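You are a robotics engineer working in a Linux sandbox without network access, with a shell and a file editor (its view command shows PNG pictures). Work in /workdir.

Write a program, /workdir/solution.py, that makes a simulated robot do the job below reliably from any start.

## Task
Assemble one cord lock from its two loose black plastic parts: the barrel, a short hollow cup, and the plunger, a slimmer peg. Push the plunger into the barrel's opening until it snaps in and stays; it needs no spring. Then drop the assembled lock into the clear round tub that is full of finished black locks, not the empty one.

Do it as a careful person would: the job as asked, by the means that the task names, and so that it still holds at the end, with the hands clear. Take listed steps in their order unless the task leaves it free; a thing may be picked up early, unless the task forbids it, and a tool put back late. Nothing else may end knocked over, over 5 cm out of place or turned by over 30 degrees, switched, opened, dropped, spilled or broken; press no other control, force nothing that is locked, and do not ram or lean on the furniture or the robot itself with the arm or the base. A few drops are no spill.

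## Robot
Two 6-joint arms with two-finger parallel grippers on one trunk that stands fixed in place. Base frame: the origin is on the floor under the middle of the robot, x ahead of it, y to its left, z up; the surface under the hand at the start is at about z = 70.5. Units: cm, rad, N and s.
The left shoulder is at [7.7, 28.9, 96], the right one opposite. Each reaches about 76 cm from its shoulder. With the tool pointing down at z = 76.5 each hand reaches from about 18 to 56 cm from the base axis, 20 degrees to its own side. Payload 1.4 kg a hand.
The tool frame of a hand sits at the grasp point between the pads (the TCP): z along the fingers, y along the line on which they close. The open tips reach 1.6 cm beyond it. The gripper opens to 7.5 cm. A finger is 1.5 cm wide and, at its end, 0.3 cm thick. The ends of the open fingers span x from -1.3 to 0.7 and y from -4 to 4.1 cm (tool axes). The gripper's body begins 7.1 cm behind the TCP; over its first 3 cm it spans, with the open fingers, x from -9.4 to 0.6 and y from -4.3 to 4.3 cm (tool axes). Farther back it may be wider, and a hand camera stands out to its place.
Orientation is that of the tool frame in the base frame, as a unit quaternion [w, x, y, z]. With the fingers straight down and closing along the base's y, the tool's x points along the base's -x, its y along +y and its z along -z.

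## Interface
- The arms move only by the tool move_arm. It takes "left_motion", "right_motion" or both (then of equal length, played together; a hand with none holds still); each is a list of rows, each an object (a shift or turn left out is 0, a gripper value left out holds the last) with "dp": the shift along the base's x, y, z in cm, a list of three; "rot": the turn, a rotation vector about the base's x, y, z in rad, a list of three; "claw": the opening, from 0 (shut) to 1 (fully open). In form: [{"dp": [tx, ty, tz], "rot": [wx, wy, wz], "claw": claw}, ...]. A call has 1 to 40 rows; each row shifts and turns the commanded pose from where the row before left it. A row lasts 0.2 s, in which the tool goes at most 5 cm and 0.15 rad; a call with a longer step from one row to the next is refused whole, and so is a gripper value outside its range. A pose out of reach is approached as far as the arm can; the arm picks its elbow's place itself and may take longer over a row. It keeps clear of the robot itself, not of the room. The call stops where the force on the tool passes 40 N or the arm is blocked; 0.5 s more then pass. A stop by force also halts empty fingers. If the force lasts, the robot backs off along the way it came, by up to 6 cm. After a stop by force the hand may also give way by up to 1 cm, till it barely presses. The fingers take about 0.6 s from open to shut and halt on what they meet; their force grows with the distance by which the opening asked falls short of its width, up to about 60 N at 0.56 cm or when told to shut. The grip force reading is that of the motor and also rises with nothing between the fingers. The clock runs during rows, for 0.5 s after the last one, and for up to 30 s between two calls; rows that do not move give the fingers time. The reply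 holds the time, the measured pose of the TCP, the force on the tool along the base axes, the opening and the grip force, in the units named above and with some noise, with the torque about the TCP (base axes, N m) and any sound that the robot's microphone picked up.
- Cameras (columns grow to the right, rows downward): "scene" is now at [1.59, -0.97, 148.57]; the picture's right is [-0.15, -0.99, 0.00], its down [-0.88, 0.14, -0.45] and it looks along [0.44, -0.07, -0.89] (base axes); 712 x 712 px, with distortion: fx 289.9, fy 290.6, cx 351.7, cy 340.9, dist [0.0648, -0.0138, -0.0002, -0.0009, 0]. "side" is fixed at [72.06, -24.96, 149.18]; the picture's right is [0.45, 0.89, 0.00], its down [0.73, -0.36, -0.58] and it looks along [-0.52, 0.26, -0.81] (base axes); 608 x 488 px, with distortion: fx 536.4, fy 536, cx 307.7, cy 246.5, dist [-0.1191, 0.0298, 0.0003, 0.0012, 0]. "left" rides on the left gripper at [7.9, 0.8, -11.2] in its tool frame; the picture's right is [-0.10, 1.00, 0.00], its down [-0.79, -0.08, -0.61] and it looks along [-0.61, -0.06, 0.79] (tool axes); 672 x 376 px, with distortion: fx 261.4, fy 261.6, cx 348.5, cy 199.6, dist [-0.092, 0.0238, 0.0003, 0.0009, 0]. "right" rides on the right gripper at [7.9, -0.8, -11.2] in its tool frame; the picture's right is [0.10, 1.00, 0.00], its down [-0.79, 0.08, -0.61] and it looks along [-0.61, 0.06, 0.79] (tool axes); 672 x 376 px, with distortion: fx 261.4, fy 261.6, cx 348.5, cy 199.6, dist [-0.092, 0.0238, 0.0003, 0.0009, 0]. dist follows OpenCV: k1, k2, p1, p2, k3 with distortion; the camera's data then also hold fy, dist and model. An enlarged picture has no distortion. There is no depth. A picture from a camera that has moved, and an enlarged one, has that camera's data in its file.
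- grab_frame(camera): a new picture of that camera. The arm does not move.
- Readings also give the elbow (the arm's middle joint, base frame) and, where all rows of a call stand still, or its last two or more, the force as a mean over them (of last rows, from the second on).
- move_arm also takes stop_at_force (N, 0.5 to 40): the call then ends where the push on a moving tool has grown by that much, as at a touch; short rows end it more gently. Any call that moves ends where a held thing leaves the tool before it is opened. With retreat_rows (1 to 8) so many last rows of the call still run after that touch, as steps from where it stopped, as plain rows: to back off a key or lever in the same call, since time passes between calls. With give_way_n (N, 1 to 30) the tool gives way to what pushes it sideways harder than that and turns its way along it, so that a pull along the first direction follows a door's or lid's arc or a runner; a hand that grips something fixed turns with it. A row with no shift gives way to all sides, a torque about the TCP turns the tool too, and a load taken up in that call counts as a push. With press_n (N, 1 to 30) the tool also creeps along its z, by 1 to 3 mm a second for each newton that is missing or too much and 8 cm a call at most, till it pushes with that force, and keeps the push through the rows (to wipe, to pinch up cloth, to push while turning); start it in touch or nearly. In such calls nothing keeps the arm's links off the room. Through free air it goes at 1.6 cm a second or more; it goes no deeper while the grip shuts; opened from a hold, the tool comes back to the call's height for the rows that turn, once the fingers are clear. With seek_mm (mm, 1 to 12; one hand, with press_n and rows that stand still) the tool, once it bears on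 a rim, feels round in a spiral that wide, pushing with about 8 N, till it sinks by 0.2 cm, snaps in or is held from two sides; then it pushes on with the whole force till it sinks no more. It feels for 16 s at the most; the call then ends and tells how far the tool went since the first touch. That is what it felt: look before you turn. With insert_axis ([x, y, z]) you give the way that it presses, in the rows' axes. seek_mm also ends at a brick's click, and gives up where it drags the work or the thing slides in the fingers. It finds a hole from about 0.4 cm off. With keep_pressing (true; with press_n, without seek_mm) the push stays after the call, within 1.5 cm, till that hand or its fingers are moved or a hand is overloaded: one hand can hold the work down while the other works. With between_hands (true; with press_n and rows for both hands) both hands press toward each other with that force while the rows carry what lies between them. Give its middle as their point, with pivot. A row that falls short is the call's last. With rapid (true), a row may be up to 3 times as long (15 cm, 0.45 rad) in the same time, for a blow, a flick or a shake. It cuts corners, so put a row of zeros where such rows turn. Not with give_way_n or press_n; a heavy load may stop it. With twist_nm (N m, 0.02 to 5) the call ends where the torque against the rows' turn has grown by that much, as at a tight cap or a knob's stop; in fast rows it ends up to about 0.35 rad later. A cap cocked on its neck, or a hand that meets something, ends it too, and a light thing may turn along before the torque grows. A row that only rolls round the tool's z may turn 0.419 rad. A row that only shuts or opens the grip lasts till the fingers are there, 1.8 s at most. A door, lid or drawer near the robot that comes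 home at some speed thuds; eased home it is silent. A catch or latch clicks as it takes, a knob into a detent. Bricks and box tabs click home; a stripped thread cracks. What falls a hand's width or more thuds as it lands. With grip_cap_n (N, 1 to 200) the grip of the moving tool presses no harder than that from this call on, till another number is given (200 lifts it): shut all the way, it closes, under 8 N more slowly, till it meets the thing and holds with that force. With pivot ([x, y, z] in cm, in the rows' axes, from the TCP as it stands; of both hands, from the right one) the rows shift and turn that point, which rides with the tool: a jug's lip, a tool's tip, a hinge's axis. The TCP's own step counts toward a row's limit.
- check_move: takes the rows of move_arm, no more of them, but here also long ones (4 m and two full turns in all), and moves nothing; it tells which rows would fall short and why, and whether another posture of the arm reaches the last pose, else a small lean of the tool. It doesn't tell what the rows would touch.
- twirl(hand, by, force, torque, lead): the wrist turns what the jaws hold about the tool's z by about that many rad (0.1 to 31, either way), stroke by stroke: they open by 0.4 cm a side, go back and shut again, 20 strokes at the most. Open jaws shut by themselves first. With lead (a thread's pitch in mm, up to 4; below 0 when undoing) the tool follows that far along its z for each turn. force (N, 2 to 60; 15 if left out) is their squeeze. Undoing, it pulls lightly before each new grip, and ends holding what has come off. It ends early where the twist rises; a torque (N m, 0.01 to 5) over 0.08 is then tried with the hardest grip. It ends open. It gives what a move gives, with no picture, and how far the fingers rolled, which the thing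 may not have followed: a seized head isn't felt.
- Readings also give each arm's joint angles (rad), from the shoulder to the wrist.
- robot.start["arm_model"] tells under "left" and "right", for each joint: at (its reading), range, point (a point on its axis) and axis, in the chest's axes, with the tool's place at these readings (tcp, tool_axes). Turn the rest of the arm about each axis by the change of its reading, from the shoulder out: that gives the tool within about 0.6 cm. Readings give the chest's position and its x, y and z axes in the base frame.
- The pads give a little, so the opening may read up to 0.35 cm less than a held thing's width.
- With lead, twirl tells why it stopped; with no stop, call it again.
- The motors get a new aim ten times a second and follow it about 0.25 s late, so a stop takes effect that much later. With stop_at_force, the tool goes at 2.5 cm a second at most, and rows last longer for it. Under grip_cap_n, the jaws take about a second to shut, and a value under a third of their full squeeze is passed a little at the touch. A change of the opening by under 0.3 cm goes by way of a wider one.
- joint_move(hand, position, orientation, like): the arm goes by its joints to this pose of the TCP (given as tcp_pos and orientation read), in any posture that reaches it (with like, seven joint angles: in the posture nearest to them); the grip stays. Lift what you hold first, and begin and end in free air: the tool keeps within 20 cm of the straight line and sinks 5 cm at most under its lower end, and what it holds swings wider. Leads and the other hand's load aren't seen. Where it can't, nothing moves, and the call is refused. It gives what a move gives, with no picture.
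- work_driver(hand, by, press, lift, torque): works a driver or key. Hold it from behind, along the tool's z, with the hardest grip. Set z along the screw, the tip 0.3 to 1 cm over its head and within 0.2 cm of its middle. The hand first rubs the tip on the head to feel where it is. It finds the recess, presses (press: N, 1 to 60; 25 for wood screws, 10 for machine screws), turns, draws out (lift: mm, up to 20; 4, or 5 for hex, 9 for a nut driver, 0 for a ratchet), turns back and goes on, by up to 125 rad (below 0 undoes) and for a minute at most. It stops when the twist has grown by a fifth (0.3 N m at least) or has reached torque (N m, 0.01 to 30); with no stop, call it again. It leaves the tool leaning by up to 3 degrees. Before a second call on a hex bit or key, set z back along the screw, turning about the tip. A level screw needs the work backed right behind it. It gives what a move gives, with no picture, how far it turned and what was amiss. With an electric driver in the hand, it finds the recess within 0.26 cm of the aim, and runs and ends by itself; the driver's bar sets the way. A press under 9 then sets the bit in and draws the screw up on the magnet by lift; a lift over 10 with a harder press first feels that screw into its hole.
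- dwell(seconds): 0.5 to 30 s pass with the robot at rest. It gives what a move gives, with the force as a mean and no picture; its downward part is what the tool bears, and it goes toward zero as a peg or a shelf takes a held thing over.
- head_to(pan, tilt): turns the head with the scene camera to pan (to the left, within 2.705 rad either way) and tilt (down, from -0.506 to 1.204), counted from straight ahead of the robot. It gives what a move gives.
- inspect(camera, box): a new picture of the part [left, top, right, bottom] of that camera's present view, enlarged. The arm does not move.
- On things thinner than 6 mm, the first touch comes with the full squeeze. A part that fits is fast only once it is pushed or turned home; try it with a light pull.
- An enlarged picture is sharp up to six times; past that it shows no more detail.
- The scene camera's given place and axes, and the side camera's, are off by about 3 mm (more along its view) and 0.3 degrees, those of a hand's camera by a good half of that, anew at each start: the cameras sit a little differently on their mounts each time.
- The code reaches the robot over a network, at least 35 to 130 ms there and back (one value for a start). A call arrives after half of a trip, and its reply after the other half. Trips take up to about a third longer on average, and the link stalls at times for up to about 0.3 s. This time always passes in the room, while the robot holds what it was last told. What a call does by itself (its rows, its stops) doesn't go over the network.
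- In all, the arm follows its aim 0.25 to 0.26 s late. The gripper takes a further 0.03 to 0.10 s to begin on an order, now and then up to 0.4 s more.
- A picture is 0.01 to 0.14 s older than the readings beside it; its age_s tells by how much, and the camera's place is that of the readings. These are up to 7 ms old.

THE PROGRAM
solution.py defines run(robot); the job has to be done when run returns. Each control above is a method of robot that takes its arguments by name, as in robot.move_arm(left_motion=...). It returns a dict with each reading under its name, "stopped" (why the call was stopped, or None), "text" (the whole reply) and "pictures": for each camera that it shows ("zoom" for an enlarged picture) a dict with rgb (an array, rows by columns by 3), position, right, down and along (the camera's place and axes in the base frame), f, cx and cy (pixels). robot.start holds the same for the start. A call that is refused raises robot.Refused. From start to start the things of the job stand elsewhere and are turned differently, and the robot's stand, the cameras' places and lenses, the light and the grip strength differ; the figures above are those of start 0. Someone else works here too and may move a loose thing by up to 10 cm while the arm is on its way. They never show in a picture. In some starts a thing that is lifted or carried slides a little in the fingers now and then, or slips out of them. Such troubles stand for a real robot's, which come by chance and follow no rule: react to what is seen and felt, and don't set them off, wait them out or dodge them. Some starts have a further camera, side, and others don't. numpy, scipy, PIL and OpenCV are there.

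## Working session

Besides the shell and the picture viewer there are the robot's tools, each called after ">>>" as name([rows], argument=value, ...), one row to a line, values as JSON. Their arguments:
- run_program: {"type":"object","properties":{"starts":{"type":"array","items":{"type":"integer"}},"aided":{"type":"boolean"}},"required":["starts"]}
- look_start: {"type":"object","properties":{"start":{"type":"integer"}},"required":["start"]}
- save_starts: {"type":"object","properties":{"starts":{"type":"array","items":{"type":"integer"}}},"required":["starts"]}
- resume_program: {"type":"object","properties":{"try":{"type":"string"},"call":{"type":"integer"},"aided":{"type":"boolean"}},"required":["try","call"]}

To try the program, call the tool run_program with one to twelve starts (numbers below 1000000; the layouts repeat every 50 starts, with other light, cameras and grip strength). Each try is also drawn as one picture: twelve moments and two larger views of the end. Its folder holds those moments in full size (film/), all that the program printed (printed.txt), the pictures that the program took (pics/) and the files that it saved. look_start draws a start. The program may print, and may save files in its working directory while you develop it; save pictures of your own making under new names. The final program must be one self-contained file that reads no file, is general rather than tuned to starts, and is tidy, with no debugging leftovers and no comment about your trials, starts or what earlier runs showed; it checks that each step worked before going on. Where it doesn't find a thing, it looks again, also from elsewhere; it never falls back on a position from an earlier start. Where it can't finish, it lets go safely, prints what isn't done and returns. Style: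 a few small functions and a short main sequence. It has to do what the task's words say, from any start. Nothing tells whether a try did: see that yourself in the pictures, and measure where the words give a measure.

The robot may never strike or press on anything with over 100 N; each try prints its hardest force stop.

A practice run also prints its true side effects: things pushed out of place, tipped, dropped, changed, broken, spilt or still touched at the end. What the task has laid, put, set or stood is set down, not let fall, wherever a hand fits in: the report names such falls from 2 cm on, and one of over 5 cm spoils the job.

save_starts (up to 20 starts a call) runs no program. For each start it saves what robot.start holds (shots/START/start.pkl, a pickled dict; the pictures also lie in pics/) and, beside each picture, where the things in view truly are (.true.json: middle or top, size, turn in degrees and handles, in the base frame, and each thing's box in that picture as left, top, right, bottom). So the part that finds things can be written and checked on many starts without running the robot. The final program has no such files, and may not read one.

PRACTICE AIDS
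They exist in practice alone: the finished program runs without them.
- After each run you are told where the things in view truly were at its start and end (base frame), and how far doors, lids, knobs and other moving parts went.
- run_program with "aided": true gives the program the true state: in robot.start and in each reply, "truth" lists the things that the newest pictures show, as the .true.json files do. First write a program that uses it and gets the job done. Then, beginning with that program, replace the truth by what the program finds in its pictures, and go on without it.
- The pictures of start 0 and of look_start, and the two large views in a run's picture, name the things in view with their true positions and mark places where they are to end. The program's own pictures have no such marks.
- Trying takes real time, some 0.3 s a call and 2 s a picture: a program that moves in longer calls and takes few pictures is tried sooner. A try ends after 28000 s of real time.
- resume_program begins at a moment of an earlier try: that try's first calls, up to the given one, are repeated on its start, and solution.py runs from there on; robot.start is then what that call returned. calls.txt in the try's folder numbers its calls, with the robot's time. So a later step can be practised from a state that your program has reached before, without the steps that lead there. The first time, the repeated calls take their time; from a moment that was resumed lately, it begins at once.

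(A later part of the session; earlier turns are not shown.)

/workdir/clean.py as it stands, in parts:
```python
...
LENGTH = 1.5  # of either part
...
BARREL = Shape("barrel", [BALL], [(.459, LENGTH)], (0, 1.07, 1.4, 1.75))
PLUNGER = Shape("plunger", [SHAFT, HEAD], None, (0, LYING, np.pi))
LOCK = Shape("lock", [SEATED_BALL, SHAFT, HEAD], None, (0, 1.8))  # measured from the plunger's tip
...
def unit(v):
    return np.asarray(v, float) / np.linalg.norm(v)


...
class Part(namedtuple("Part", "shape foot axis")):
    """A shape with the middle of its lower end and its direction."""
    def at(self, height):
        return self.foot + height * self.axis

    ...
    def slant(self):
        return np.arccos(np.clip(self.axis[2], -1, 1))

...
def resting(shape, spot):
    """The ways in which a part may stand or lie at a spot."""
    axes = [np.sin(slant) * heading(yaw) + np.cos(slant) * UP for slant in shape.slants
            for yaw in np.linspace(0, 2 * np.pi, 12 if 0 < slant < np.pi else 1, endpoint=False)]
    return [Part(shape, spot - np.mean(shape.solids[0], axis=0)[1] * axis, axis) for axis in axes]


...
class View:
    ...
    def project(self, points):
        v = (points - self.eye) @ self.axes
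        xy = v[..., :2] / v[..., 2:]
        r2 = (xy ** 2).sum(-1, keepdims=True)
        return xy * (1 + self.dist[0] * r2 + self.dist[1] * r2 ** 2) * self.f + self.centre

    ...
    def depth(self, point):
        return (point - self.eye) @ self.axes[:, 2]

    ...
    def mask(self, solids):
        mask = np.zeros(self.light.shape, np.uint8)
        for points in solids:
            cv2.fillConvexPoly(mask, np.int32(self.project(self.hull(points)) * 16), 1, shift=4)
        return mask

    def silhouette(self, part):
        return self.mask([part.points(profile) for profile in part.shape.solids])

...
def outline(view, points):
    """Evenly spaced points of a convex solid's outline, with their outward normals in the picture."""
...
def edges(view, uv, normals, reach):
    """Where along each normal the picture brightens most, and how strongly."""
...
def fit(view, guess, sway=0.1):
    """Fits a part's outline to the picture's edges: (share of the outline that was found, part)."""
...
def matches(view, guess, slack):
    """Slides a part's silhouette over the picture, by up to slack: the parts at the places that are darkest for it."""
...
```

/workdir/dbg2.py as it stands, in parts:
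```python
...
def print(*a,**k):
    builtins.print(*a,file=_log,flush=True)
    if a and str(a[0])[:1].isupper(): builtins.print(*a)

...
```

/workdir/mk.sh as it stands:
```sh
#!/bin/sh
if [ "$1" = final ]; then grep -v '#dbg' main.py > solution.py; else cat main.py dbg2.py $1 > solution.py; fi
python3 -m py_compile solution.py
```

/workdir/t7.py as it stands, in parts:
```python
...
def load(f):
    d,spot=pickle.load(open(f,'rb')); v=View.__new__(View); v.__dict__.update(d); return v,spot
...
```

```bash
cd /workdir && sed -n 660,1000p main.py; echo ------; cat dbg2.py; echo -----; cat e_f.py; echo ----; cat t7.py
```

```text
    arm.held = None
    arm.move(claw=arm.read("gripper_width") / 7.5 + 0.25, wait=5)
    arm.move((arm.aim[0] - 3.5 * arm.aim[1][:, 2] + 2 * UP, arm.aim[1]), step=1)
    arm.move(claw=1.0, wait=4)


def set_down(arm, scene):
    """Sets the held part on bare table: upright if the grip allows it, else lying with its tip as far outward as may be."""
    tilts = (upright_tilt(arm) + np.array([0, LYING, -LYING]) + np.pi) % (2 * np.pi) - np.pi
    beyond = np.abs(tilts - np.clip(tilts, *TILT_RANGE))
    tilt = np.clip(tilts[0], *TILT_RANGE) if beyond[0] < 0.15 else np.clip(tilts[1 + beyond[1:].argmin()], TILT_RANGE[0], 0.85)
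    yaws = sorted(np.arange(-2, 2.1, 0.2), key=lambda yaw: (attitude(yaw, tilt) @ arm.held.axis)[0] + 0.3 * abs(yaw - 0.1))
    spot = scene.bare + UP
    axes = stance(arm, spot, scene.tubs, [(yaw, tilt) for yaw in yaws])
    print("Set down", tilts.round(2), tilt, spot, axes is not None and axes[:, 2])  #dbg
    if axes is None:
        raise Setback("there is no room to set the part down")
    park(arm, scene)
    travel(arm, spot + 4.5 * UP - axes @ arm.tip, axes, scene.tubs)
    touch_down(arm)
    shot(arm, arm.tip)  #dbg
    let_go(arm)


def along(arm, scene, part, tilts):
    """A stance with the fingers closing across a lying part, best with its tip pointing away from the hand."""
    yaw = np.arctan2(-part.axis[1], -part.axis[0])
    turns = [flip + askew for askew in (0, .25, -.25, .5, -.5, .8, -.8, 1.2, -1.2) for flip in (0, np.pi)]
    return stance(arm, part.at(LENGTH / 2), scene.tubs, [(yaw + by, tilt) for by in turns for tilt in tilts])


# ---------------------------------------------------------------- the steps

def take_plunger(arm, scene):
    """Grips the standing plunger by its head, with a tilt that also reaches the barrel. A fallen one is set up first."""
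    plunger = find_part(arm, scene, [PLUNGER, LOCK], scene.slim + scene.wide, TILTS[4:] + TILTS[:4])
    if plunger.slant() > 2.5:
        grip(arm, scene, plunger, facing(arm, plunger.foot, scene.tubs, TILTS[5:]), 0.4, inset=BY_THE_END)
        raise BadGrip("the plunger stands on its head")
    if plunger.slant() > 0.6:
        grip(arm, scene, plunger, along(arm, scene, plunger, (0.8, 0.55, 0.3, 0.9)), 1.3, inset=BY_THE_END)
        raise BadGrip("the plunger has fallen over")
    axes = arm.pose()[1]
    arm.skew = axes.T @ swing(UP, plunger.axis) @ axes
    tilts = [tilt for tilt in TILTS if all(facing(arm, spot, scene.tubs, [tilt]) is not None for spot in scene.wide[:1])]
    grip(arm, scene, plunger, facing(arm, plunger.at(GRIP_HEIGHT), scene.tubs, tilts or TILTS), GRIP_HEIGHT)
    arm.held = arm.held._replace(shape=PLUNGER)
    check_grip(arm)


def take_lock(arm, scene):
    """Picks a lock that has slipped from the fingers up by its barrel."""
    lock = find_part(arm, scene, [LOCK], scene.wide + scene.slim, TILTS)
    grip(arm, scene, lock, along(arm, scene, lock, TILTS[::2]), SEAT - LENGTH / 2, inset=BY_THE_BALL)


def take_barrel(arm, scene):
    """Picks a fallen barrel up, in place of the plunger, so that it can be stood on its foot."""
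    set_down(arm, scene)
    survey(arm, scene)
    barrel = find_part(arm, scene, [BARREL], scene.wide + scene.slim, TILTS)
    if barrel.slant() < 0.6:
        raise Setback("the barrel stands after all")
    grip(arm, scene, barrel, along(arm, scene, barrel, (0.8, 0.55, 0.3, 0.9)), LENGTH / 2, inset=BY_THE_BALL)


def carrying(arm, point, axes):
    """The tool's pose that puts the held plunger's tip at a point."""
    return point - axes @ arm.held.foot, axes


def sight_barrel(arm, barrel, slack):
    """Measures the barrel past the held plunger: (barrel or None, view)."""
    view = arm.look([barrel.at(-0.3), arm.held.placed(*arm.pose()).at(LENGTH + 0.5)], zoom=5)
    return measure(view.without(arm.held.placed(*view.tool)), [barrel], slack), view


def sight_depth(arm, barrel, slack=1.2):
    """Looks how deep the held plunger is in the barrel, 0 if it is not in it: (depth, barrel or None)."""
    barrel, view = sight_barrel(arm, barrel, slack)
    if barrel is None:
        return 0, None
    share, plunger = fit(view.without(barrel), arm.held.placed(*view.tool), sway=0.03)
    axis, sight = unit(barrel.axis + plunger.axis), unit(plunger.foot - view.eye)
    gap = plunger.at(LENGTH) - barrel.at(LENGTH / 2)
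    height, far, aside = np.linalg.solve(np.transpose([axis, sight, unit(np.cross(sight, axis))]), gap)
    draw('d', view.without(barrel), plunger)  #dbg
    print("depth %.3f far %.3f aside %.3f share %.2f" % (1.5 * LENGTH - height, far, aside, share), "angle %.1f" % np.degrees(np.arccos(barrel.axis @ plunger.axis)), plunger.relative(*view.tool).at(LENGTH) - arm.held.at(LENGTH))  #dbg
    in_line = share > 0.3 and -0.8 < far < 0.45 and abs(aside) < 0.15
    return 1.5 * LENGTH - height if in_line else 0, barrel


def leaned(arm, barrel, axes):
    """Tool axes in which the plunger leans outward from the barrel's axis, as far as the table and the wrist allow."""
    upright = swing(axes @ arm.held.axis, barrel.axis) @ axes
    for lean in np.linspace(np.clip(TILT_RANGE[1] - upright_tilt(arm), 0, LEAN), 0, 4):
        axes = turn(-lean * upright[:, 1]) @ upright
        if arm.solve(*carrying(arm, barrel.at(LENGTH), axes), margin=0.08) is not None:
            print("lean", lean)  #dbg
            return axes
    raise BadGrip("the barrel is out of reach with this grip")


def line_up(arm, barrel, axes, offset):
    """Brings the plunger's tip onto the arc on which the wrist's pitch alone takes it into the bore.

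    Gives the barrel, the arc's direction and the distance along it. The aim lies by offset beyond the bore's middle.
    """
    outward = unit(np.cross(axes[:, 1], barrel.axis))
    arm.lower(*carrying(arm, barrel.at(LENGTH + 1.3) + 0.8 * outward, axes))
    for _ in range(40):
        barrel, view = sight_barrel(arm, barrel, slack=1.2)
        if barrel is None:
            raise Setback("the barrel has gone from under the plunger")
        check_grip(arm, view.without(barrel))
        way = unit(arm.strokes(arm.held.foot)[:, 1])
        side = unit(np.cross(way, UP))
        miss = barrel.at(LENGTH) + offset * outward - arm.held.placed(*view.tool).foot
        ahead = miss @ barrel.axis / (way @ barrel.axis)
        rest = miss - ahead * way
        print("entry ahead %.3f radial %.3f side %.3f" % (ahead, rest @ outward, rest @ side), "calls", CALLS[0], arm.held.foot)  #dbg
        in_line = ahead < 0.7 and abs(rest @ outward) < 0.1
        if in_line and abs(rest @ side) < 0.04:
            return barrel, way, ahead
        shift = rest @ side * side if in_line else miss - max(0.5, 0.4 * ahead) * way
        arm.nudge(arm.held.foot, shift, np.array([0.07, 0.15]))
    raise Setback("the plunger does not come to rest over the bore")


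def enter(arm, barrel, axes, offset):
    """Swings the leaning plunger's tip into the bore. Gives the barrel, or None if the tip has missed."""
    barrel, way, ahead = line_up(arm, barrel, leaned(arm, barrel, axes), offset)
    for stroke in (ahead - 0.45 / way[2], 0.3, 0.3):
        arm.nudge(arm.held.foot, stroke * way, np.array([np.inf, 0.05]))
        depth, barrel = sight_depth(arm, barrel)
        if not 0 < depth < ENTERED:
            break
    return barrel if depth >= ENTERED else None


def pushing(arm, pose, force):
    """The aim at which the plunger's tip pushes with this force: each joint is set ahead by what it will give."""
    angles = arm.angles(pose)
    _, axes, jacobian = arm.forward(angles)
    return arm.forward(angles + jacobian.T @ np.r_[force, np.cross(axes @ arm.held.foot, force)] / STIFFNESS)[:2]


def straighten(arm, up):
    """Sets the plunger upright in the bore under a light push. Gives the pose without the push."""
    spin = rotvec(swing(arm.pose()[1] @ arm.held.axis, up))
    foot, shares = arm.held.placed(*arm.aim).foot, np.linspace(0.2, 1, 5)
    poses = [carrying(arm, foot - 0.1 * share * up, turn(share * spin) @ arm.aim[1]) for share in shares]
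    arm.move(*[pushing(arm, pose, -min(3, 6 * share) * up) for pose, share in zip(poses, shares)], step=0.25)
    return poses[-1]


def press(arm, pose, up, most):
    """Pushes the plunger down, harder and harder until the snap is heard, and eases off again."""
    force = 3
    while force < most and not arm.locked:
        force += 1
        arm.move(pushing(arm, pose, -force * up), step=0.5, wait=0)
    print("pressed", force, arm.read("wrist_force"), arm.locked)  #dbg
    arm.move(pushing(arm, pose, -force / 2 * up), pose, step=1.5, wait=0)


def snap_in(arm, barrel):
    """Presses the entered plunger home, again if it springs back."""
    up = barrel.axis
    pose = straighten(arm, up)
    for most in (11, 14, 18):
        depth, barrel = sight_depth(arm, barrel)
        if depth < ENTERED:
            return
        press(arm, pose, up, most)
        if arm.locked:
            return


def holds_lock(arm):
    """Whether the barrel hangs on the lifted plunger."""
    barrel = Part(BARREL, arm.held.at(SEAT - LENGTH), arm.held.axis).placed(*arm.pose())
    return sight_depth(arm, barrel, slack=0.5)[0] > SEAT - 0.1


def assemble(arm, scene):
    """Puts the held plunger into the barrel, snaps it in and lifts the lock."""
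    check_grip(arm)
    barrel = find_part(arm, scene, [BARREL], scene.wide + scene.slim, (np.clip(upright_tilt(arm), 0.4, 0.95),) + TILTS)
    if barrel.slant() > 0.6:
        take_barrel(arm, scene)
        raise BadGrip("the barrel has fallen over")
    for offset in (0.06, 0.06, -0.1, 0.2, -0.2, 0.3):
        axes = facing(arm, barrel.at(LENGTH / 2), scene.tubs, [upright_tilt(arm)])
        if axes is None or not 0.35 < upright_tilt(arm) < TILT_RANGE[1] + 0.03:
            raise BadGrip("the barrel is out of reach with this grip")
        entered = enter(arm, barrel, axes, offset)
        if entered:
            scene.height = entered.lowest()
            snap_in(arm, entered)
        arm.rise(4, step=0.7)
        arm.locked = holds_lock(arm)
        if arm.locked:
            return
        print("MISS", offset)  #dbg
        check_grip(arm)
        barrel = glimpse(arm, [entered or barrel])
        if barrel is None:
            raise NotFound("the barrel does not stand where it was")
    raise BadGrip("the plunger does not snap in")


def deliver(arm, scene):
    """Carries the lock over the tub of finished locks, lowers it to just above them and lets go."""
    if not scene.full:
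        raise NotFound("the tub of finished locks is not to be seen")
    tub, ball = scene.full[0], arm.held.at(SEAT - LENGTH / 2)
    spot = tub - 2 * heading(arm.bearing(tub))
    axes = facing(arm, spot, [], (0.4, 0.5) + TILTS)
    if axes is None:
        raise Setback("the tub is out of reach")
    axes = axes @ turn([0, 0, ROLL])
    travel(arm, spot + 4 * UP - axes @ ball, axes, scene.tubs)
    full = find_tubs(overview(arm.robot))[1]
    print("tubs again", full, tub)  #dbg
    if full and apart(tub, full[0]) > 2.5:
        raise Setback("the tub has been moved")
    arm.lower(np.r_[spot[:2], scene.height + TUB_FILL + 2.2] - axes @ ball, axes)
    print("release", arm.pose()[0] + arm.pose()[1] @ ball, scene.height)  #dbg
    shot(arm, ball)  #dbg
    if not arm.locked:
        raise Setback("the barrel has come off")
    let_go(arm)


def attempt(arm, scene, lookout):
    """Does what is left of the job."""
    survey(arm, scene, lookout)
    try:
        if not arm.held:
            (take_lock if arm.locked else take_plunger)(arm, scene)
        elif arm.held.shape is PLUNGER:
            arm.locked = holds_lock(arm)
        if not arm.locked:
            assemble(arm, scene)
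    except BadGrip:
        arm.rise(2, step=1)
        set_down(arm, scene)
        raise
    deliver(arm, scene)
    survey(arm, scene)
    if scene.wide:
        raise Setback("the lock has not stayed in the tub")


def give_up(arm, scene):
    """Lets go safely and says what is not done."""
    with suppress(Setback):
        if arm.held:
            set_down(arm, scene)
        park(arm, scene)
    print("Not done:", "the lock is not known to be in the tub." if arm.locked else "no lock is assembled or in the tub.")


def run(robot):
    arm, scene, searches = Arm(robot, "left"), Scene(), 0
    robot.head_to(pan=0, tilt=1.05)
    with suppress(Setback):
        park(Arm(robot, "right"), scene)
    with suppress(Setback):
        find_fingertips(arm)
    for _ in range(ATTEMPTS):
        try:
            attempt(arm, scene, LOOKOUTS[searches % len(LOOKOUTS)])
            print("Done: the lock is in the tub of finished locks.")
            return
        except Setback as setback:
            print(f"Trying again: {setback}.")
            searches = searches + 1 if isinstance(setback, NotFound) else 0
            with suppress(Setback):
                arm.rise(3, step=1)
    give_up(arm, scene)
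------


np.set_printoptions(precision=2,suppress=True,linewidth=200)
_n=[0]
def draw(tag,view,*parts):
    im=(255*(view.rgb[...,::-1]/255.)**.6).astype(np.uint8).copy()
    e=view.hidden-cv2.erode(view.hidden,np.ones((3,3))); im[e>0]=im[e>0]//2+np.uint8([120,0,0])
    for part in parts:
        for pr in part.shape.solids+([part.shape.bore] if part.shape.bore else []):
            for x,y in np.round(view.project(outline(view,part.points(pr))[0][::2])).astype(int):
                if 0<=y<im.shape[0] and 0<=x<im.shape[1]: im[y,x]=(0,255,0)
    _n[0]+=1; cv2.imwrite('d%03d_%s.jpg'%(_n[0],tag),im,[1,88])
def note(view,share,part,fits):
    draw('m',view,*([part] if part else []))
    print(' m%d'%_n[0],'%.2f'%share,*((part.shape.name,part.foot,np.degrees(part.axis).round(1)) if part else ()),np.array(sorted([f[0] for f in fits])[::-1][1:4]))
def shot(arm,p):
    t,a=arm.pose(); draw('s',arm.look(t+a@p,2))
CALLS=[0]
import builtins
_log=open('log.txt','w')
def print(*a,**k):
    builtins.print(*a,file=_log,flush=True)
    if a and str(a[0])[:1].isupper(): builtins.print(*a)

import pickle
def keep(view,guesses):
    if len(guesses)>1: pickle.dump((view.__dict__,guesses[0].at(.75)),open('k%03d.pkl'%(_n[0]+1),'wb'))
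-----
import json,fcntl
with open('/workdir/todo.json','r+') as _f:
    fcntl.flock(_f,fcntl.LOCK_EX); _t=json.load(_f); FAULT=[_t.pop(0)]; _f.seek(0); _f.truncate(); json.dump(_t,_f)
print('FAULT',FAULT)
def once(name):
    if FAULT and FAULT[0].split(':')[0]==name:
        f=FAULT.pop(); return float(f.split(':')[1]) if ':' in f else 1
def slip(arm):
    arm.robot.move_arm(left_motion=[{'claw':.4},{'dp':[0,0,0]},{'dp':[0,0,0]}]); arm.robot.move_arm(left_motion=[{'claw':0}]+[{'dp':[0,0,0]}]*4)
_enter=enter
def enter(arm,barrel,axes,offset):
    o=once('topple')
    r=_enter(arm,barrel,axes,-o if o else offset)
    if once('inbore'): slip(arm)
    return r
_assemble=assemble
def assemble(arm,scene):
    h=once('plunger')
    if h: arm.rise(h-3.5); slip(arm)
    _assemble(arm,scene)
    h=once('lock')
    if h: arm.rise(h-4); slip(arm)
----
import pickle,glob,sys,time,numpy as np,cv2
import clean as M
from clean import *
np.set_printoptions(precision=2,suppress=True,linewidth=200)
def load(f):
    d,spot=pickle.load(open(f,'rb')); v=View.__new__(View); v.__dict__.update(d); return v,spot
if __name__=='__main__':
  for f in ['runs/048_start22/k009.pkl','runs/048_start136/k030.pkl','runs/048_start133/k023.pkl','runs/048_start133/k014.pkl']:
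    v,spot=load(f); res=[]
    t=time.time()
    for sh in (BARREL,PLUNGER,LOCK):
        for g in resting(sh,spot):
            if sh.bore and g.axis@(v.eye-g.foot)<0: continue
            for st in matches(v,g,3.5):
                share,p=fit(v,st); res.append((share,p))
    print(f,time.time()-t,len(res))
    for share,p in sorted(res,key=lambda r:-r[0])[:6]:
        out=[]
        pts,n=outline(v,p.points(p.shape.solids[0])); m,s=edges(v,v.project(pts),n,2); out.append(np.percentile(s,[10,50,90]))
        if p.shape.bore:
            pts,n=outline(v,p.points(p.shape.bore)); m,s=edges(v,v.project(pts),n,2); out.append(np.percentile(s,[10,50,90]))
        print('  %.2f'%share,p.shape.name,p.at(.75),p.axis,len(misfit(v,p,2,True)[1]),*out)
```

```bash
cd /workdir && ./mk.sh final && cp solution.py clean.py && ./mk.sh && ls runs/*/k*.pkl | wc -l && ls runs/*/k*.pkl | tr '\n' ' ' && cat crop.py && cat tile.py && ls runs | tail -5 && ls runs/048_start22 | head -80 | tr '\n' ' '
```

```text
106
runs/048_start133/k001.pkl runs/048_start133/k007.pkl runs/048_start133/k014.pkl runs/048_start133/k017.pkl runs/048_start133/k019.pkl runs/048_start133/k021.pkl runs/048_start133/k023.pkl runs/048_start133/k028.pkl runs/048_start133/k030.pkl runs/048_start133/k033.pkl runs/048_start133/k035.pkl runs/048_start133/k038.pkl runs/048_start133/k040.pkl runs/048_start133/k041.pkl runs/048_start133/k042.pkl runs/048_start133/k045.pkl runs/048_start136/k001.pkl runs/048_start136/k009.pkl runs/048_start136/k028.pkl runs/048_start136/k030.pkl runs/048_start136/k033.pkl runs/048_start136/k041.pkl runs/048_start136/k043.pkl runs/048_start136/k046.pkl runs/048_start136/k053.pkl runs/048_start136/k055.pkl runs/048_start136/k058.pkl runs/048_start136/k064.pkl runs/048_start136/k066.pkl runs/048_start136/k069.pkl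 runs/048_start136/k077.pkl runs/048_start136/k079.pkl runs/048_start136/k082.pkl runs/048_start136/k088.pkl runs/048_start136/k090.pkl runs/048_start136/k093.pkl runs/048_start136/k100.pkl runs/048_start136/k102.pkl runs/048_start136/k105.pkl runs/048_start136/k114.pkl runs/048_start136/k116.pkl runs/048_start136/k119.pkl runs/048_start136/k129.pkl runs/048_start136/k131.pkl runs/048_start136/k134.pkl runs/048_start136/k141.pkl runs/048_start136/k143.pkl runs/048_start136/k146.pkl runs/048_start136/k152.pkl runs/048_start136/k154.pkl runs/048_start136/k157.pkl runs/048_start136/k163.pkl runs/048_start136/k165.pkl runs/048_start136/k168.pkl runs/048_start136/k174.pkl runs/048_start136/k176.pkl runs/048_start138/k001.pkl runs/048_start138/k007.pkl runs/048_start138/k036.pkl runs/048_start20/k001.pkl runs/048_start20/k011.pkl runs/048_start20/k018.pkl runs/048_start22/k001.pkl runs/048_start22/k009.pkl runs/048_start22/k010.pkl runs/048_start22/k013.pkl runs/048_start22/k034.pkl runs/048_start22/k041.pkl runs/048_start22/k043.pkl runs/048_start22/k050.pkl runs/048_start22/k052.pkl runs/048_start22/k061.pkl runs/048_start22/k063.pkl runs/048_start22/k071.pkl runs/048_start22/k073.pkl runs/048_start22/k080.pkl runs/048_start22/k082.pkl runs/048_start22/k090.pkl runs/048_start22/k092.pkl runs/048_start22/k098.pkl runs/048_start22/k100.pkl runs/048_start22/k108.pkl runs/048_start22/k110.pkl runs/048_start22/k117.pkl runs/048_start22/k119.pkl runs/048_start22/k125.pkl runs/048_start22/k127.pkl runs/048_start22/k133.pkl runs/048_start22/k135.pkl runs/048_start22/k141.pkl runs/048_start29/k001.pkl runs/048_start29/k009.pkl runs/048_start29/k025.pkl runs/048_start29/k027.pkl runs/048_start29/k034.pkl runs/048_start29/k041.pkl runs/048_start29/k043.pkl runs/048_start29/k044.pkl runs/048_start29/k045.pkl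 runs/048_start29/k053.pkl runs/048_start31/k001.pkl runs/048_start31/k010.pkl runs/048_start31/k025.pkl runs/048_start9/k001.pkl runs/048_start9/k008.pkl runs/048_start9/k016.pkl import sys,cv2,numpy as np,os
out,cols=sys.argv[1],int(sys.argv[2]); ims=[]
for f in sys.argv[3:]:
    im=cv2.imread(f); h,w=im.shape[:2]; im=im[:, w//2-120:w//2+120].copy()
    cv2.putText(im,os.path.basename(f)[:-4],(4,14),0,.5,(0,255,0),1); ims.append(im)
h=max(i.shape[0] for i in ims); w=240; rows=(len(ims)+cols-1)//cols
M=np.zeros((rows*h,cols*w,3),np.uint8)
for k,im in enumerate(ims): M[k//cols*h:k//cols*h+im.shape[0],k%cols*w:k%cols*w+w]=im
cv2.imwrite(out,M)
import sys, cv2, numpy as np, os
def tile(files,out,cols=2,gamma=1.0,scale=1.0):
    ims=[]
    for f in files:
        im=cv2.imread(f)
        if gamma!=1: im=(255*(im/255.)**gamma).astype(np.uint8)
        if scale!=1: im=cv2.resize(im,None,fx=scale,fy=scale,interpolation=cv2.INTER_AREA)
        cv2.putText(im,os.path.basename(f)[:-4],(4,14),0,.5,(0,255,0),1); ims.append(im)
    h=max(i.shape[0] for i in ims); w=max(i.shape[1] for i in ims)
    rows=(len(ims)+cols-1)//cols
    M=np.zeros((rows*h,cols*w,3),np.uint8)
    for k,im in enumerate(ims): M[k//cols*h:k//cols*h+im.shape[0],k%cols*w:k%cols*w+im.shape[1]]=im
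    cv2.imwrite(out,M)
if __name__=='__main__':
    tile(sys.argv[5:],sys.argv[1],int(sys.argv[2]),float(sys.argv[3]),float(sys.argv[4]))
048_start20
048_start22
048_start29
048_start31
048_start9
calls.txt d001_m.jpg d002_m.jpg d003_m.jpg d004_m.jpg d005_m.jpg d006_m.jpg d007_m.jpg d008_m.jpg d009_m.jpg d010_m.jpg d011_m.jpg d012_m.jpg d013_m.jpg d014_m.jpg d015_m.jpg d016_m.jpg d017_m.jpg d018_m.jpg d019_m.jpg d020_m.jpg d021_m.jpg d022_m.jpg d023_m.jpg d024_m.jpg d025_d.jpg d026_m.jpg d027_d.jpg d028_m.jpg d029_d.jpg d030_m.jpg d031_m.jpg d032_m.jpg d033_s.jpg d034_m.jpg d035_m.jpg d036_m.jpg d037_m.jpg d038_m.jpg d039_m.jpg d040_m.jpg d041_m.jpg d042_s.jpg d043_m.jpg d044_m.jpg d045_m.jpg d046_m.jpg d047_m.jpg d048_m.jpg d049_m.jpg d050_m.jpg d051_s.jpg d052_m.jpg d053_m.jpg d054_m.jpg d055_m.jpg d056_m.jpg d057_m.jpg d058_m.jpg d059_m.jpg d060_m.jpg d061_m.jpg d062_s.jpg d063_m.jpg d064_m.jpg d065_m.jpg d066_m.jpg d067_m.jpg d068_m.jpg d069_m.jpg d070_m.jpg d071_m.jpg d072_s.jpg d073_m.jpg d074_m.jpg d075_m.jpg d076_m.jpg d077_m.jpg d078_m.jpg d079_m.jpg 
```

```bash
cd /workdir && cat > t8.py <<'E'
import glob,sys,cv2,numpy as np
from t7 import *
fs=sorted(glob.glob('runs/048*/k*.pkl'))
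ims=[]
for f in fs:
    v,spot=load(f)
    sm=cv2.GaussianBlur(np.where(v.hidden,20,v.light).astype(np.float32),(0,0),8)
    uv=v.project(spot); px=v.f/v.depth(spot)
    r,c=np.indices(sm.shape); sm[np.hypot(c-uv[0],r-uv[1])>3.5*px]=99
    r,c=np.unravel_index(sm.argmin(),sm.shape)
    im=cv2.getRectSubPix((255*(v.rgb[...,::-1]/255.)**.55).astype(np.uint8),(120,120),(float(c),float(r)))[::-1,::-1].copy()
    cv2.putText(im,f.split('start')[1][:-4].replace('/k',':'),(2,12),0,.4,(0,255,0),1); ims.append(im)
while len(ims)%12: ims.append(ims[0]*0)
cv2.imwrite('v/a.png',np.vstack([np.hstack(ims[i:i+12]) for i in range(0,len(ims),12)]))
E
python3 t8.py
```

```text
(no output)
```

View /workdir/v/a.png

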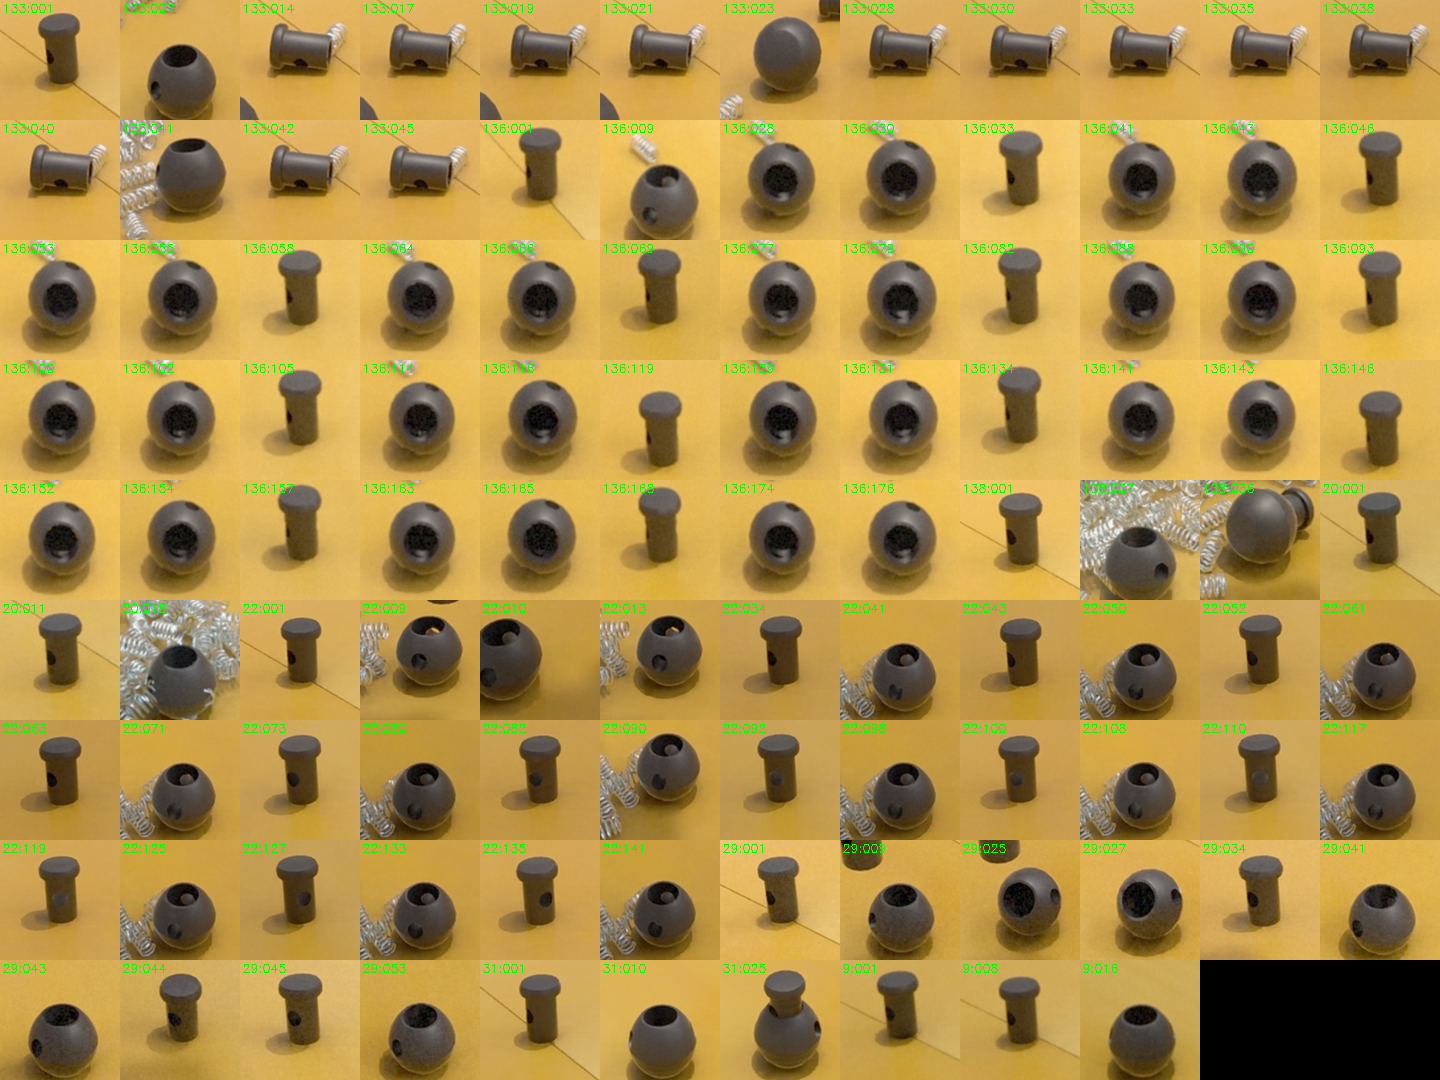

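```bash
cd /workdir && cat > t9.py <<'E'
import glob,sys,cv2,numpy as np,pickle
from multiprocessing import Pool
from t7 import *
keys="133:001 133:007 133:014 133:040 133:023 133:041 136:001 136:009 136:028 136:030 136:064 136:141 138:007 138:036 20:018 22:009 22:010 22:013 22:041 22:090 29:009 29:025 29:027 29:041 31:010 31:025 9:001 9:016".split()
def path(k): return 'runs/048_start%s/k%s.pkl'%tuple(k.split(':'))
def job(k):
    v,spot=load(path(k)); res=[]
    for sh in (BARREL,PLUNGER,LOCK):
        for g in resting(sh,spot):
            for st in matches(v,g,3.5):
                share,p=fit(v,st); res.append((share,sh.name,p.foot,p.axis,g.slant()))
    return res
if __name__=='__main__':
    with Pool(2) as P: R=P.map(job,keys)
    pickle.dump(dict(zip(keys,R)),open('fits.pkl','wb'))
E
time python3 t9.py
cat > t10.py <<'E'
from t9 import *
R=pickle.load(open('fits.pkl','rb'))
S={s.name:s for s in (BARREL,PLUNGER,LOCK)}
def ev(view,part):
    inside = cv2.erode(view.silhouette(part), np.ones((5, 5)))
    contours = [(solid, 0.6, view.hidden | inside) for solid in part.shape.solids]
    if part.shape.bore and part.axis @ unit(view.eye - part.foot) > 0.15:
        contours.append((part.shape.bore, 0.5, view.hidden))
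    out=[]
    for profile, full, hidden in contours:
        points, normals = outline(view, part.points(profile))
        uv = view.project(points)
        seen = map_coordinates(hidden, uv.T[::-1], order=0, cval=1) == 0
        miss, strength = edges(view, uv[seen], normals[seen], 2.0)
        out.append(((np.clip(strength/full,0,1)*(np.abs(miss)<1.6)).sum(),seen.sum()))
    return out
for k in keys:
    v,spot=load(path(k)); L=[]
    for share,n,f,a,sl in R[k]:
        p=Part(S[n],f,a); e=ev(v,p); sc=sum(x-0.6*n_ for x,n_ in e)-30*abs(p.slant()-sl)
        L.append((sc,share,n,a,e))
    L.sort(key=lambda x:-x[0]); print(k)
    seen=[]
    for sc,share,n,a,e in L:
        if any(n==n2 and a@a2>0.9 for n2,a2 in seen): continue
        seen.append((n,a)); print('   %.1f %.2f'%(sc,share),n,a,np.round(e).astype(int).tolist())
        if len(seen)>=3: break
E
python3 t10.py
```

```text
133:001
   32.0 1.00 plunger [0.02 0.   1.  ] [[48, 48], [34, 34]]
   6.0 0.61 plunger [-0. -0. -1.] [[35, 47], [20, 35]]
   1.9 0.65 plunger [ 0.86 -0.49  0.13] [[26, 39], [25, 41]]
133:007
   38.3 1.00 barrel [ 0.05 -0.01  1.  ] [[79, 90], [37, 37]]
   28.7 1.00 barrel [ 0.85  0.49 -0.18] [[82, 89]]
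   27.7 1.00 barrel [ 0.85 -0.49 -0.19] [[81, 89]]
133:014
   17.5 0.82 plunger [0.5  0.86 0.12] [[46, 53], [22, 31]]
   6.9 0.67 plunger [-0.99 -0.    0.11] [[27, 37], [28, 43]]
   5.1 1.00 barrel [ 0.85 -0.49  0.17] [[72, 112]]
133:040
   11.7 0.68 plunger [0.5  0.86 0.11] [[43, 55], [22, 33]]
   4.5 0.66 plunger [-0.99 -0.01  0.11] [[25, 35], [27, 44]]
   1.8 0.64 plunger [-0.52 -0.85  0.05] [[42, 55], [15, 33]]
133:023
   27.1 1.00 lock [ 0.85 -0.5  -0.19] [[77, 89], [0, 0], [12, 13]]
   23.9 1.00 barrel [ 0.85 -0.5  -0.18] [[77, 89]]
   23.9 1.00 barrel [ 0.85  0.49 -0.18] [[77, 89]]
133:041
   32.6 1.00 barrel [ 0.05 -0.01  1.  ] [[76, 91], [33, 33]]
   31.9 0.98 lock [ 0.84 -0.51 -0.18] [[83, 90], [0, 0], [12, 13]]
   28.9 1.00 barrel [ 0.85 -0.5  -0.18] [[83, 90]]
136:001
   32.8 1.00 plunger [ 0.01 -0.03  1.  ] [[49, 49], [35, 35]]
   9.2 0.70 plunger [ 0.86 -0.5   0.13] [[33, 42], [28, 42]]
   3.4 0.65 plunger [-0.   -0.01 -1.  ] [[35, 48], [19, 36]]
136:009
   27.7 1.00 barrel [ 0.03 -0.03  1.  ] [[68, 89], [36, 37]]
   23.7 0.88 barrel [-0.49  0.85 -0.17] [[79, 88], [18, 34]]
   23.6 0.80 barrel [-0.85 -0.5  -0.18] [[80, 88], [17, 34]]
136:028
   17.3 0.85 barrel [0.01 0.88 0.47] [[73, 88], [19, 35]]
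   15.7 1.00 barrel [ 0.85  0.49 -0.18] [[69, 88]]
   15.5 1.00 barrel [ 0.85 -0.49 -0.18] [[68, 88]]
136:030
   18.0 0.81 barrel [0.   0.88 0.48] [[76, 91], [18, 36]]
   16.2 1.00 barrel [ 0.85  0.49 -0.18] [[70, 90]]
   15.4 1.00 barrel [ 0.49 -0.85 -0.19] [[70, 91]]
136:064
   15.0 0.86 barrel [-0.44 -0.76  0.48] [[69, 87], [20, 35]]
   14.6 1.00 barrel [ 0.45 -0.76  0.47] [[68, 88]]
   14.3 1.00 barrel [ 0.85 -0.49 -0.18] [[67, 88]]
136:141
   15.8 0.84 barrel [0.01 0.87 0.49] [[71, 88], [19, 36]]
   15.0 1.00 barrel [ 0.85  0.49 -0.18] [[68, 88]]
   14.6 1.00 barrel [ 0.45 -0.76  0.47] [[68, 89]]
138:007
   40.2 1.00 barrel [ 0.01 -0.    1.  ] [[81, 92], [37, 37]]
   29.0 1.00 barrel [ 0.85 -0.49  0.17] [[84, 91]]
   28.0 0.86 barrel [-0.86 -0.49  0.16] [[83, 92], [23, 38]]
138:036
   26.2 1.00 barrel [ 0.44 -0.76  0.48] [[80, 90]]
   26.1 0.98 barrel [ 0.98 -0.   -0.18] [[80, 90]]
   13.6 0.96 lock [ 0.45 -0.86 -0.24] [[49, 79], [0, 0], [31, 31]]
20:018
   31.9 1.00 barrel [0.01 0.   1.  ] [[71, 89], [37, 37]]
   19.9 0.96 barrel [-0.   -0.98 -0.18] [[73, 89]]
   18.2 1.00 barrel [ 0.85 -0.49 -0.18] [[71, 88]]
22:009
   27.2 1.00 lock [ 0.85 -0.48 -0.21] [[73, 84], [0, 0], [12, 12]]
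   18.9 0.81 barrel [-0.85 -0.5   0.16] [[72, 85], [18, 34]]
   16.7 0.89 barrel [0.49 0.86 0.17] [[71, 90]]
22:010
   -27.1 0.23 plunger [1.   0.01 0.1 ] [[10, 40], [11, 39]]
   -30.1 0.23 plunger [-0.5   0.86  0.1 ] [[7, 41], [14, 43]]
   -31.1 0.32 lock [ 0.97  0.   -0.23] [[16, 78], [0, 0], [15, 26]]
22:013
   20.2 0.97 lock [ 0.84 -0.48 -0.24] [[66, 85], [0, 0], [14, 14]]
   17.6 1.00 barrel [-0.02 -0.    1.  ] [[57, 86], [33, 34]]
   15.9 1.00 barrel [ 0.85 -0.49 -0.18] [[67, 85]]
22:041
   20.6 1.00 barrel [-0.02 -0.01  1.  ] [[58, 84], [35, 35]]
   14.2 0.93 barrel [-0.49 -0.85 -0.18] [[67, 88]]
   13.3 0.88 barrel [0.76 0.44 0.49] [[67, 89]]
22:090
   21.8 1.00 barrel [-0.02 -0.01  1.  ] [[59, 84], [35, 35]]
   17.0 0.96 barrel [-0.49 -0.85 -0.18] [[69, 87]]
   15.1 0.93 barrel [0.49 0.85 0.17] [[67, 87]]
29:009
   22.2 0.87 barrel [-0.99  0.   -0.17] [[75, 83], [17, 33]]
   19.1 1.00 barrel [0.01 0.03 1.  ] [[57, 85], [36, 36]]
   12.2 1.00 barrel [ 0.   -0.88  0.48] [[63, 85]]
29:025
   29.0 0.92 barrel [-0.85 -0.51  0.17] [[74, 82], [23, 31]]
   23.9 1.00 barrel [ 0.85 -0.49 -0.18] [[73, 82]]
   20.7 0.82 barrel [ 0.    0.98 -0.18] [[72, 81], [16, 31]]
29:027
   31.1 0.91 lock [-0.53  0.83 -0.2 ] [[67, 70], [0, 1], [29, 36]]
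   27.8 0.88 barrel [-0.85 -0.5   0.17] [[74, 85], [24, 32]]
   20.2 0.88 barrel [-0.01  0.98 -0.18] [[73, 85], [19, 34]]
29:041
   28.2 0.88 barrel [-0.48  0.86 -0.18] [[77, 85], [22, 32]]
   21.1 0.99 barrel [-0.03  0.03  1.  ] [[60, 86], [36, 37]]
   17.6 0.83 barrel [-0.85 -0.49 -0.19] [[72, 85], [18, 34]]
31:010
   36.9 1.00 barrel [ 0.03 -0.02  1.  ] [[76, 88], [36, 36]]
   29.1 1.00 barrel [ 0.85 -0.49 -0.18] [[81, 87]]
   23.6 1.00 barrel [ 0.85  0.49 -0.18] [[76, 88]]
31:025
   19.9 0.99 lock [ 0.02 -0.02  1.  ] [[50, 76], [7, 8], [36, 36]]
   10.3 0.78 barrel [ 0.   -0.98 -0.18] [[62, 86]]
   9.7 0.66 barrel [ 0.    0.98 -0.18] [[66, 86], [14, 31]]
9:001
   30.9 1.00 plunger [0.02 0.02 1.  ] [[47, 47], [33, 33]]
   -0.9 0.61 plunger [-0.01 -0.01 -1.  ] [[30, 50], [20, 35]]
   -3.9 0.56 plunger [ 0.85 -0.51  0.14] [[24, 37], [20, 41]]
9:016
   20.8 1.00 barrel [0.03 0.01 1.  ] [[60, 87], [35, 35]]
   19.0 1.00 barrel [ 0.85 -0.49 -0.18] [[71, 86]]
   15.7 0.82 barrel [-0.98  0.   -0.17] [[71, 85], [16, 35]]
real	0m23.884s
user	0m40.682s
sys	0m2.622s
```

```bash
cd /workdir && cat > t10.py <<'E'
from t9 import *
R=pickle.load(open('fits.pkl','rb'))
S={s.name:s for s in (BARREL,PLUNGER,LOCK)}
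def likeness(view, part):
    model = view.silhouette(part)
    near = cv2.dilate(model, np.ones((int(1.6*view.f/view.depth(part.foot)),)*2)) > view.hidden
    if part.shape.bore and part.axis @ (view.eye - part.at(LENGTH)) > 0:
        model = model + view.mask([part.points(part.shape.bore)])
    return -np.corrcoef(model[near], np.log(np.minimum(view.light[near],np.median(view.light))))[0,1]
ims=[]
for k in keys:
    v,spot=load(path(k)); L=[]
    for share,n,f,a,sl in R[k]:
        if share<0.6: continue
        p=Part(S[n],f,a)
        L.append((likeness(v,p),share,n,a,p))
    L.sort(key=lambda x:-x[0]); print(k)
    seen=[]
    for sc,share,n,a,e in L:
        if any(n==n2 and a@a2>0.9 for n2,a2 in seen): continue
        seen.append((n,a)); print('   %.3f %.2f'%(sc,share),n,a,end='')
        if len(seen)>=3: break
    print()
    if L:
        p=L[0][-1]; Z=2
        im=cv2.resize((255*(v.rgb[...,::-1]/255.)**.55).astype(np.uint8),None,fx=Z,fy=Z,interpolation=cv2.INTER_CUBIC)
        for pr in p.shape.solids+([p.shape.bore] if p.shape.bore else []):
            for x,y in np.round((v.project(outline(v,p.points(pr))[0])+.5)*Z-.5).astype(int): cv2.circle(im,(x,y),1,(0,255,0),-1)
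        im=cv2.getRectSubPix(im,(220,220),tuple(map(float,v.project(p.at(.5))*Z)))[::-1,::-1].copy(); cv2.putText(im,k,(2,12),0,.45,(0,255,0),1); ims.append(im)
while len(ims)%7: ims.append(ims[0]*0)
cv2.imwrite('v/a.png',np.vstack([np.hstack(ims[i:i+7]) for i in range(0,len(ims),7)]))
E
time python3 t10.py
```

```text
133:001
   0.933 1.00 plunger [0.02 0.   1.  ]   0.893 0.61 plunger [-0. -0. -1.]   0.887 0.65 plunger [ 0.86 -0.49  0.13]
133:007
   0.897 1.00 barrel [ 0.05 -0.01  1.  ]   0.864 0.96 barrel [-0.48 -0.86 -0.19]   0.855 1.00 barrel [ 0.85 -0.49  0.17]
133:014
   0.861 0.82 plunger [0.5  0.86 0.12]   0.814 0.62 plunger [0.01 0.99 0.12]   0.808 1.00 barrel [ 0.85 -0.49  0.17]
133:040
   0.885 0.68 plunger [0.5  0.86 0.11]   0.850 0.64 plunger [-0.52 -0.85  0.05]   0.801 0.66 plunger [-0.99 -0.01  0.11]
133:023
   0.761 0.92 barrel [-0.48 -0.86 -0.18]   0.761 0.98 barrel [ 0.5   0.85 -0.18]   0.754 0.96 barrel [ 0.76 -0.44  0.48]
133:041
   0.893 0.85 barrel [0.49 0.85 0.18]   0.889 0.80 barrel [-0.5  -0.85 -0.18]   0.881 1.00 barrel [ 0.05 -0.01  1.  ]
136:001
   0.937 1.00 plunger [ 0.01 -0.03  1.  ]   0.905 0.70 plunger [ 0.86 -0.5   0.13]   0.895 0.65 plunger [-0.   -0.01 -1.  ]
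136:009
   0.877 1.00 barrel [ 0.03 -0.03  1.  ]   0.861 0.96 barrel [0.5  0.85 0.17]   0.860 1.00 barrel [ 0.86 -0.49  0.17]
136:028
   0.894 0.79 barrel [-0.78  0.39  0.48]   0.829 0.96 barrel [0.5  0.85 0.16]   0.822 1.00 barrel [ 0.85 -0.49  0.17]
136:030
   0.896 0.86 barrel [-0.78  0.4   0.49]   0.824 0.96 barrel [0.5  0.85 0.16]   0.820 1.00 barrel [ 0.85 -0.49  0.16]
136:064
   0.899 0.97 barrel [-0.78  0.39  0.49]   0.828 0.98 barrel [0.5  0.85 0.16]   0.821 1.00 barrel [ 0.85 -0.49  0.17]
136:141
   0.895 0.81 barrel [-0.78  0.4   0.48]   0.826 0.96 barrel [0.5  0.85 0.16]   0.820 1.00 barrel [ 0.86 -0.49  0.17]
138:007
   0.850 1.00 barrel [ 0.01 -0.    1.  ]   0.827 0.71 lock [-0.53  0.82 -0.22]   0.825 1.00 barrel [ 0.76 -0.44  0.48]
138:036
   0.791 0.96 lock [ 0.45 -0.86 -0.24]   0.716 0.60 lock [-0.84  0.49 -0.21]   0.704 0.66 lock [-0.51  0.83 -0.22]
20:018
   0.842 1.00 barrel [0.01 0.   1.  ]   0.785 0.82 barrel [-0.49 -0.85 -0.17]   0.781 0.92 barrel [0.76 0.44 0.47]
22:009
   0.861 0.96 barrel [-0.02 -0.    1.  ]   0.857 0.87 barrel [-0.49 -0.85 -0.19]   0.846 0.88 barrel [ 0.5   0.85 -0.19]
22:010

22:013
   0.865 1.00 barrel [-0.02 -0.    1.  ]   0.858 0.85 barrel [-0.49 -0.85 -0.19]   0.849 0.90 barrel [ 0.49  0.85 -0.19]
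22:041
   0.841 1.00 barrel [-0.02 -0.01  1.  ]   0.826 0.88 barrel [0.76 0.44 0.49]   0.822 0.93 barrel [-0.49 -0.85 -0.18]
22:090
   0.855 1.00 barrel [-0.02 -0.01  1.  ]   0.834 0.87 barrel [0.76 0.44 0.48]   0.834 0.96 barrel [-0.49 -0.85 -0.18]
29:009
   0.901 1.00 barrel [0.01 0.03 1.  ]   0.848 0.98 barrel [0.85 0.49 0.17]   0.844 1.00 barrel [ 0.76 -0.44  0.48]
29:025
   0.874 0.78 barrel [-0.39  0.76  0.52]   0.822 0.82 lock [-0.51  0.84 -0.19]   0.807 0.91 barrel [-0.49 -0.85  0.17]
29:027
   0.875 1.00 barrel [-0.38  0.76  0.52]   0.831 0.91 lock [-0.53  0.83 -0.2 ]   0.809 0.93 barrel [-0.49 -0.85  0.17]
29:041
   0.902 0.99 barrel [-0.03  0.03  1.  ]   0.871 0.86 barrel [0.43 0.76 0.48]   0.858 1.00 barrel [ 0.86 -0.49  0.17]
31:010
   0.898 1.00 barrel [ 0.03 -0.02  1.  ]   0.854 0.84 barrel [0.76 0.43 0.48]   0.853 0.94 barrel [ 0.5   0.85 -0.19]
31:025
   0.880 0.99 lock [ 0.02 -0.02  1.  ]   0.819 0.67 barrel [0.75 0.45 0.48]   0.817 0.85 lock [ 0.84 -0.5  -0.21]
9:001
   0.927 1.00 plunger [0.02 0.02 1.  ]   0.890 0.61 plunger [-0.01 -0.01 -1.  ]
9:016
   0.881 1.00 barrel [0.03 0.01 1.  ]   0.859 0.83 barrel [-0.49 -0.85  0.17]   0.855 0.88 barrel [ 0.49  0.85 -0.18]
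real	0m2.366s
user	0m2.436s
sys	0m0.159s
```

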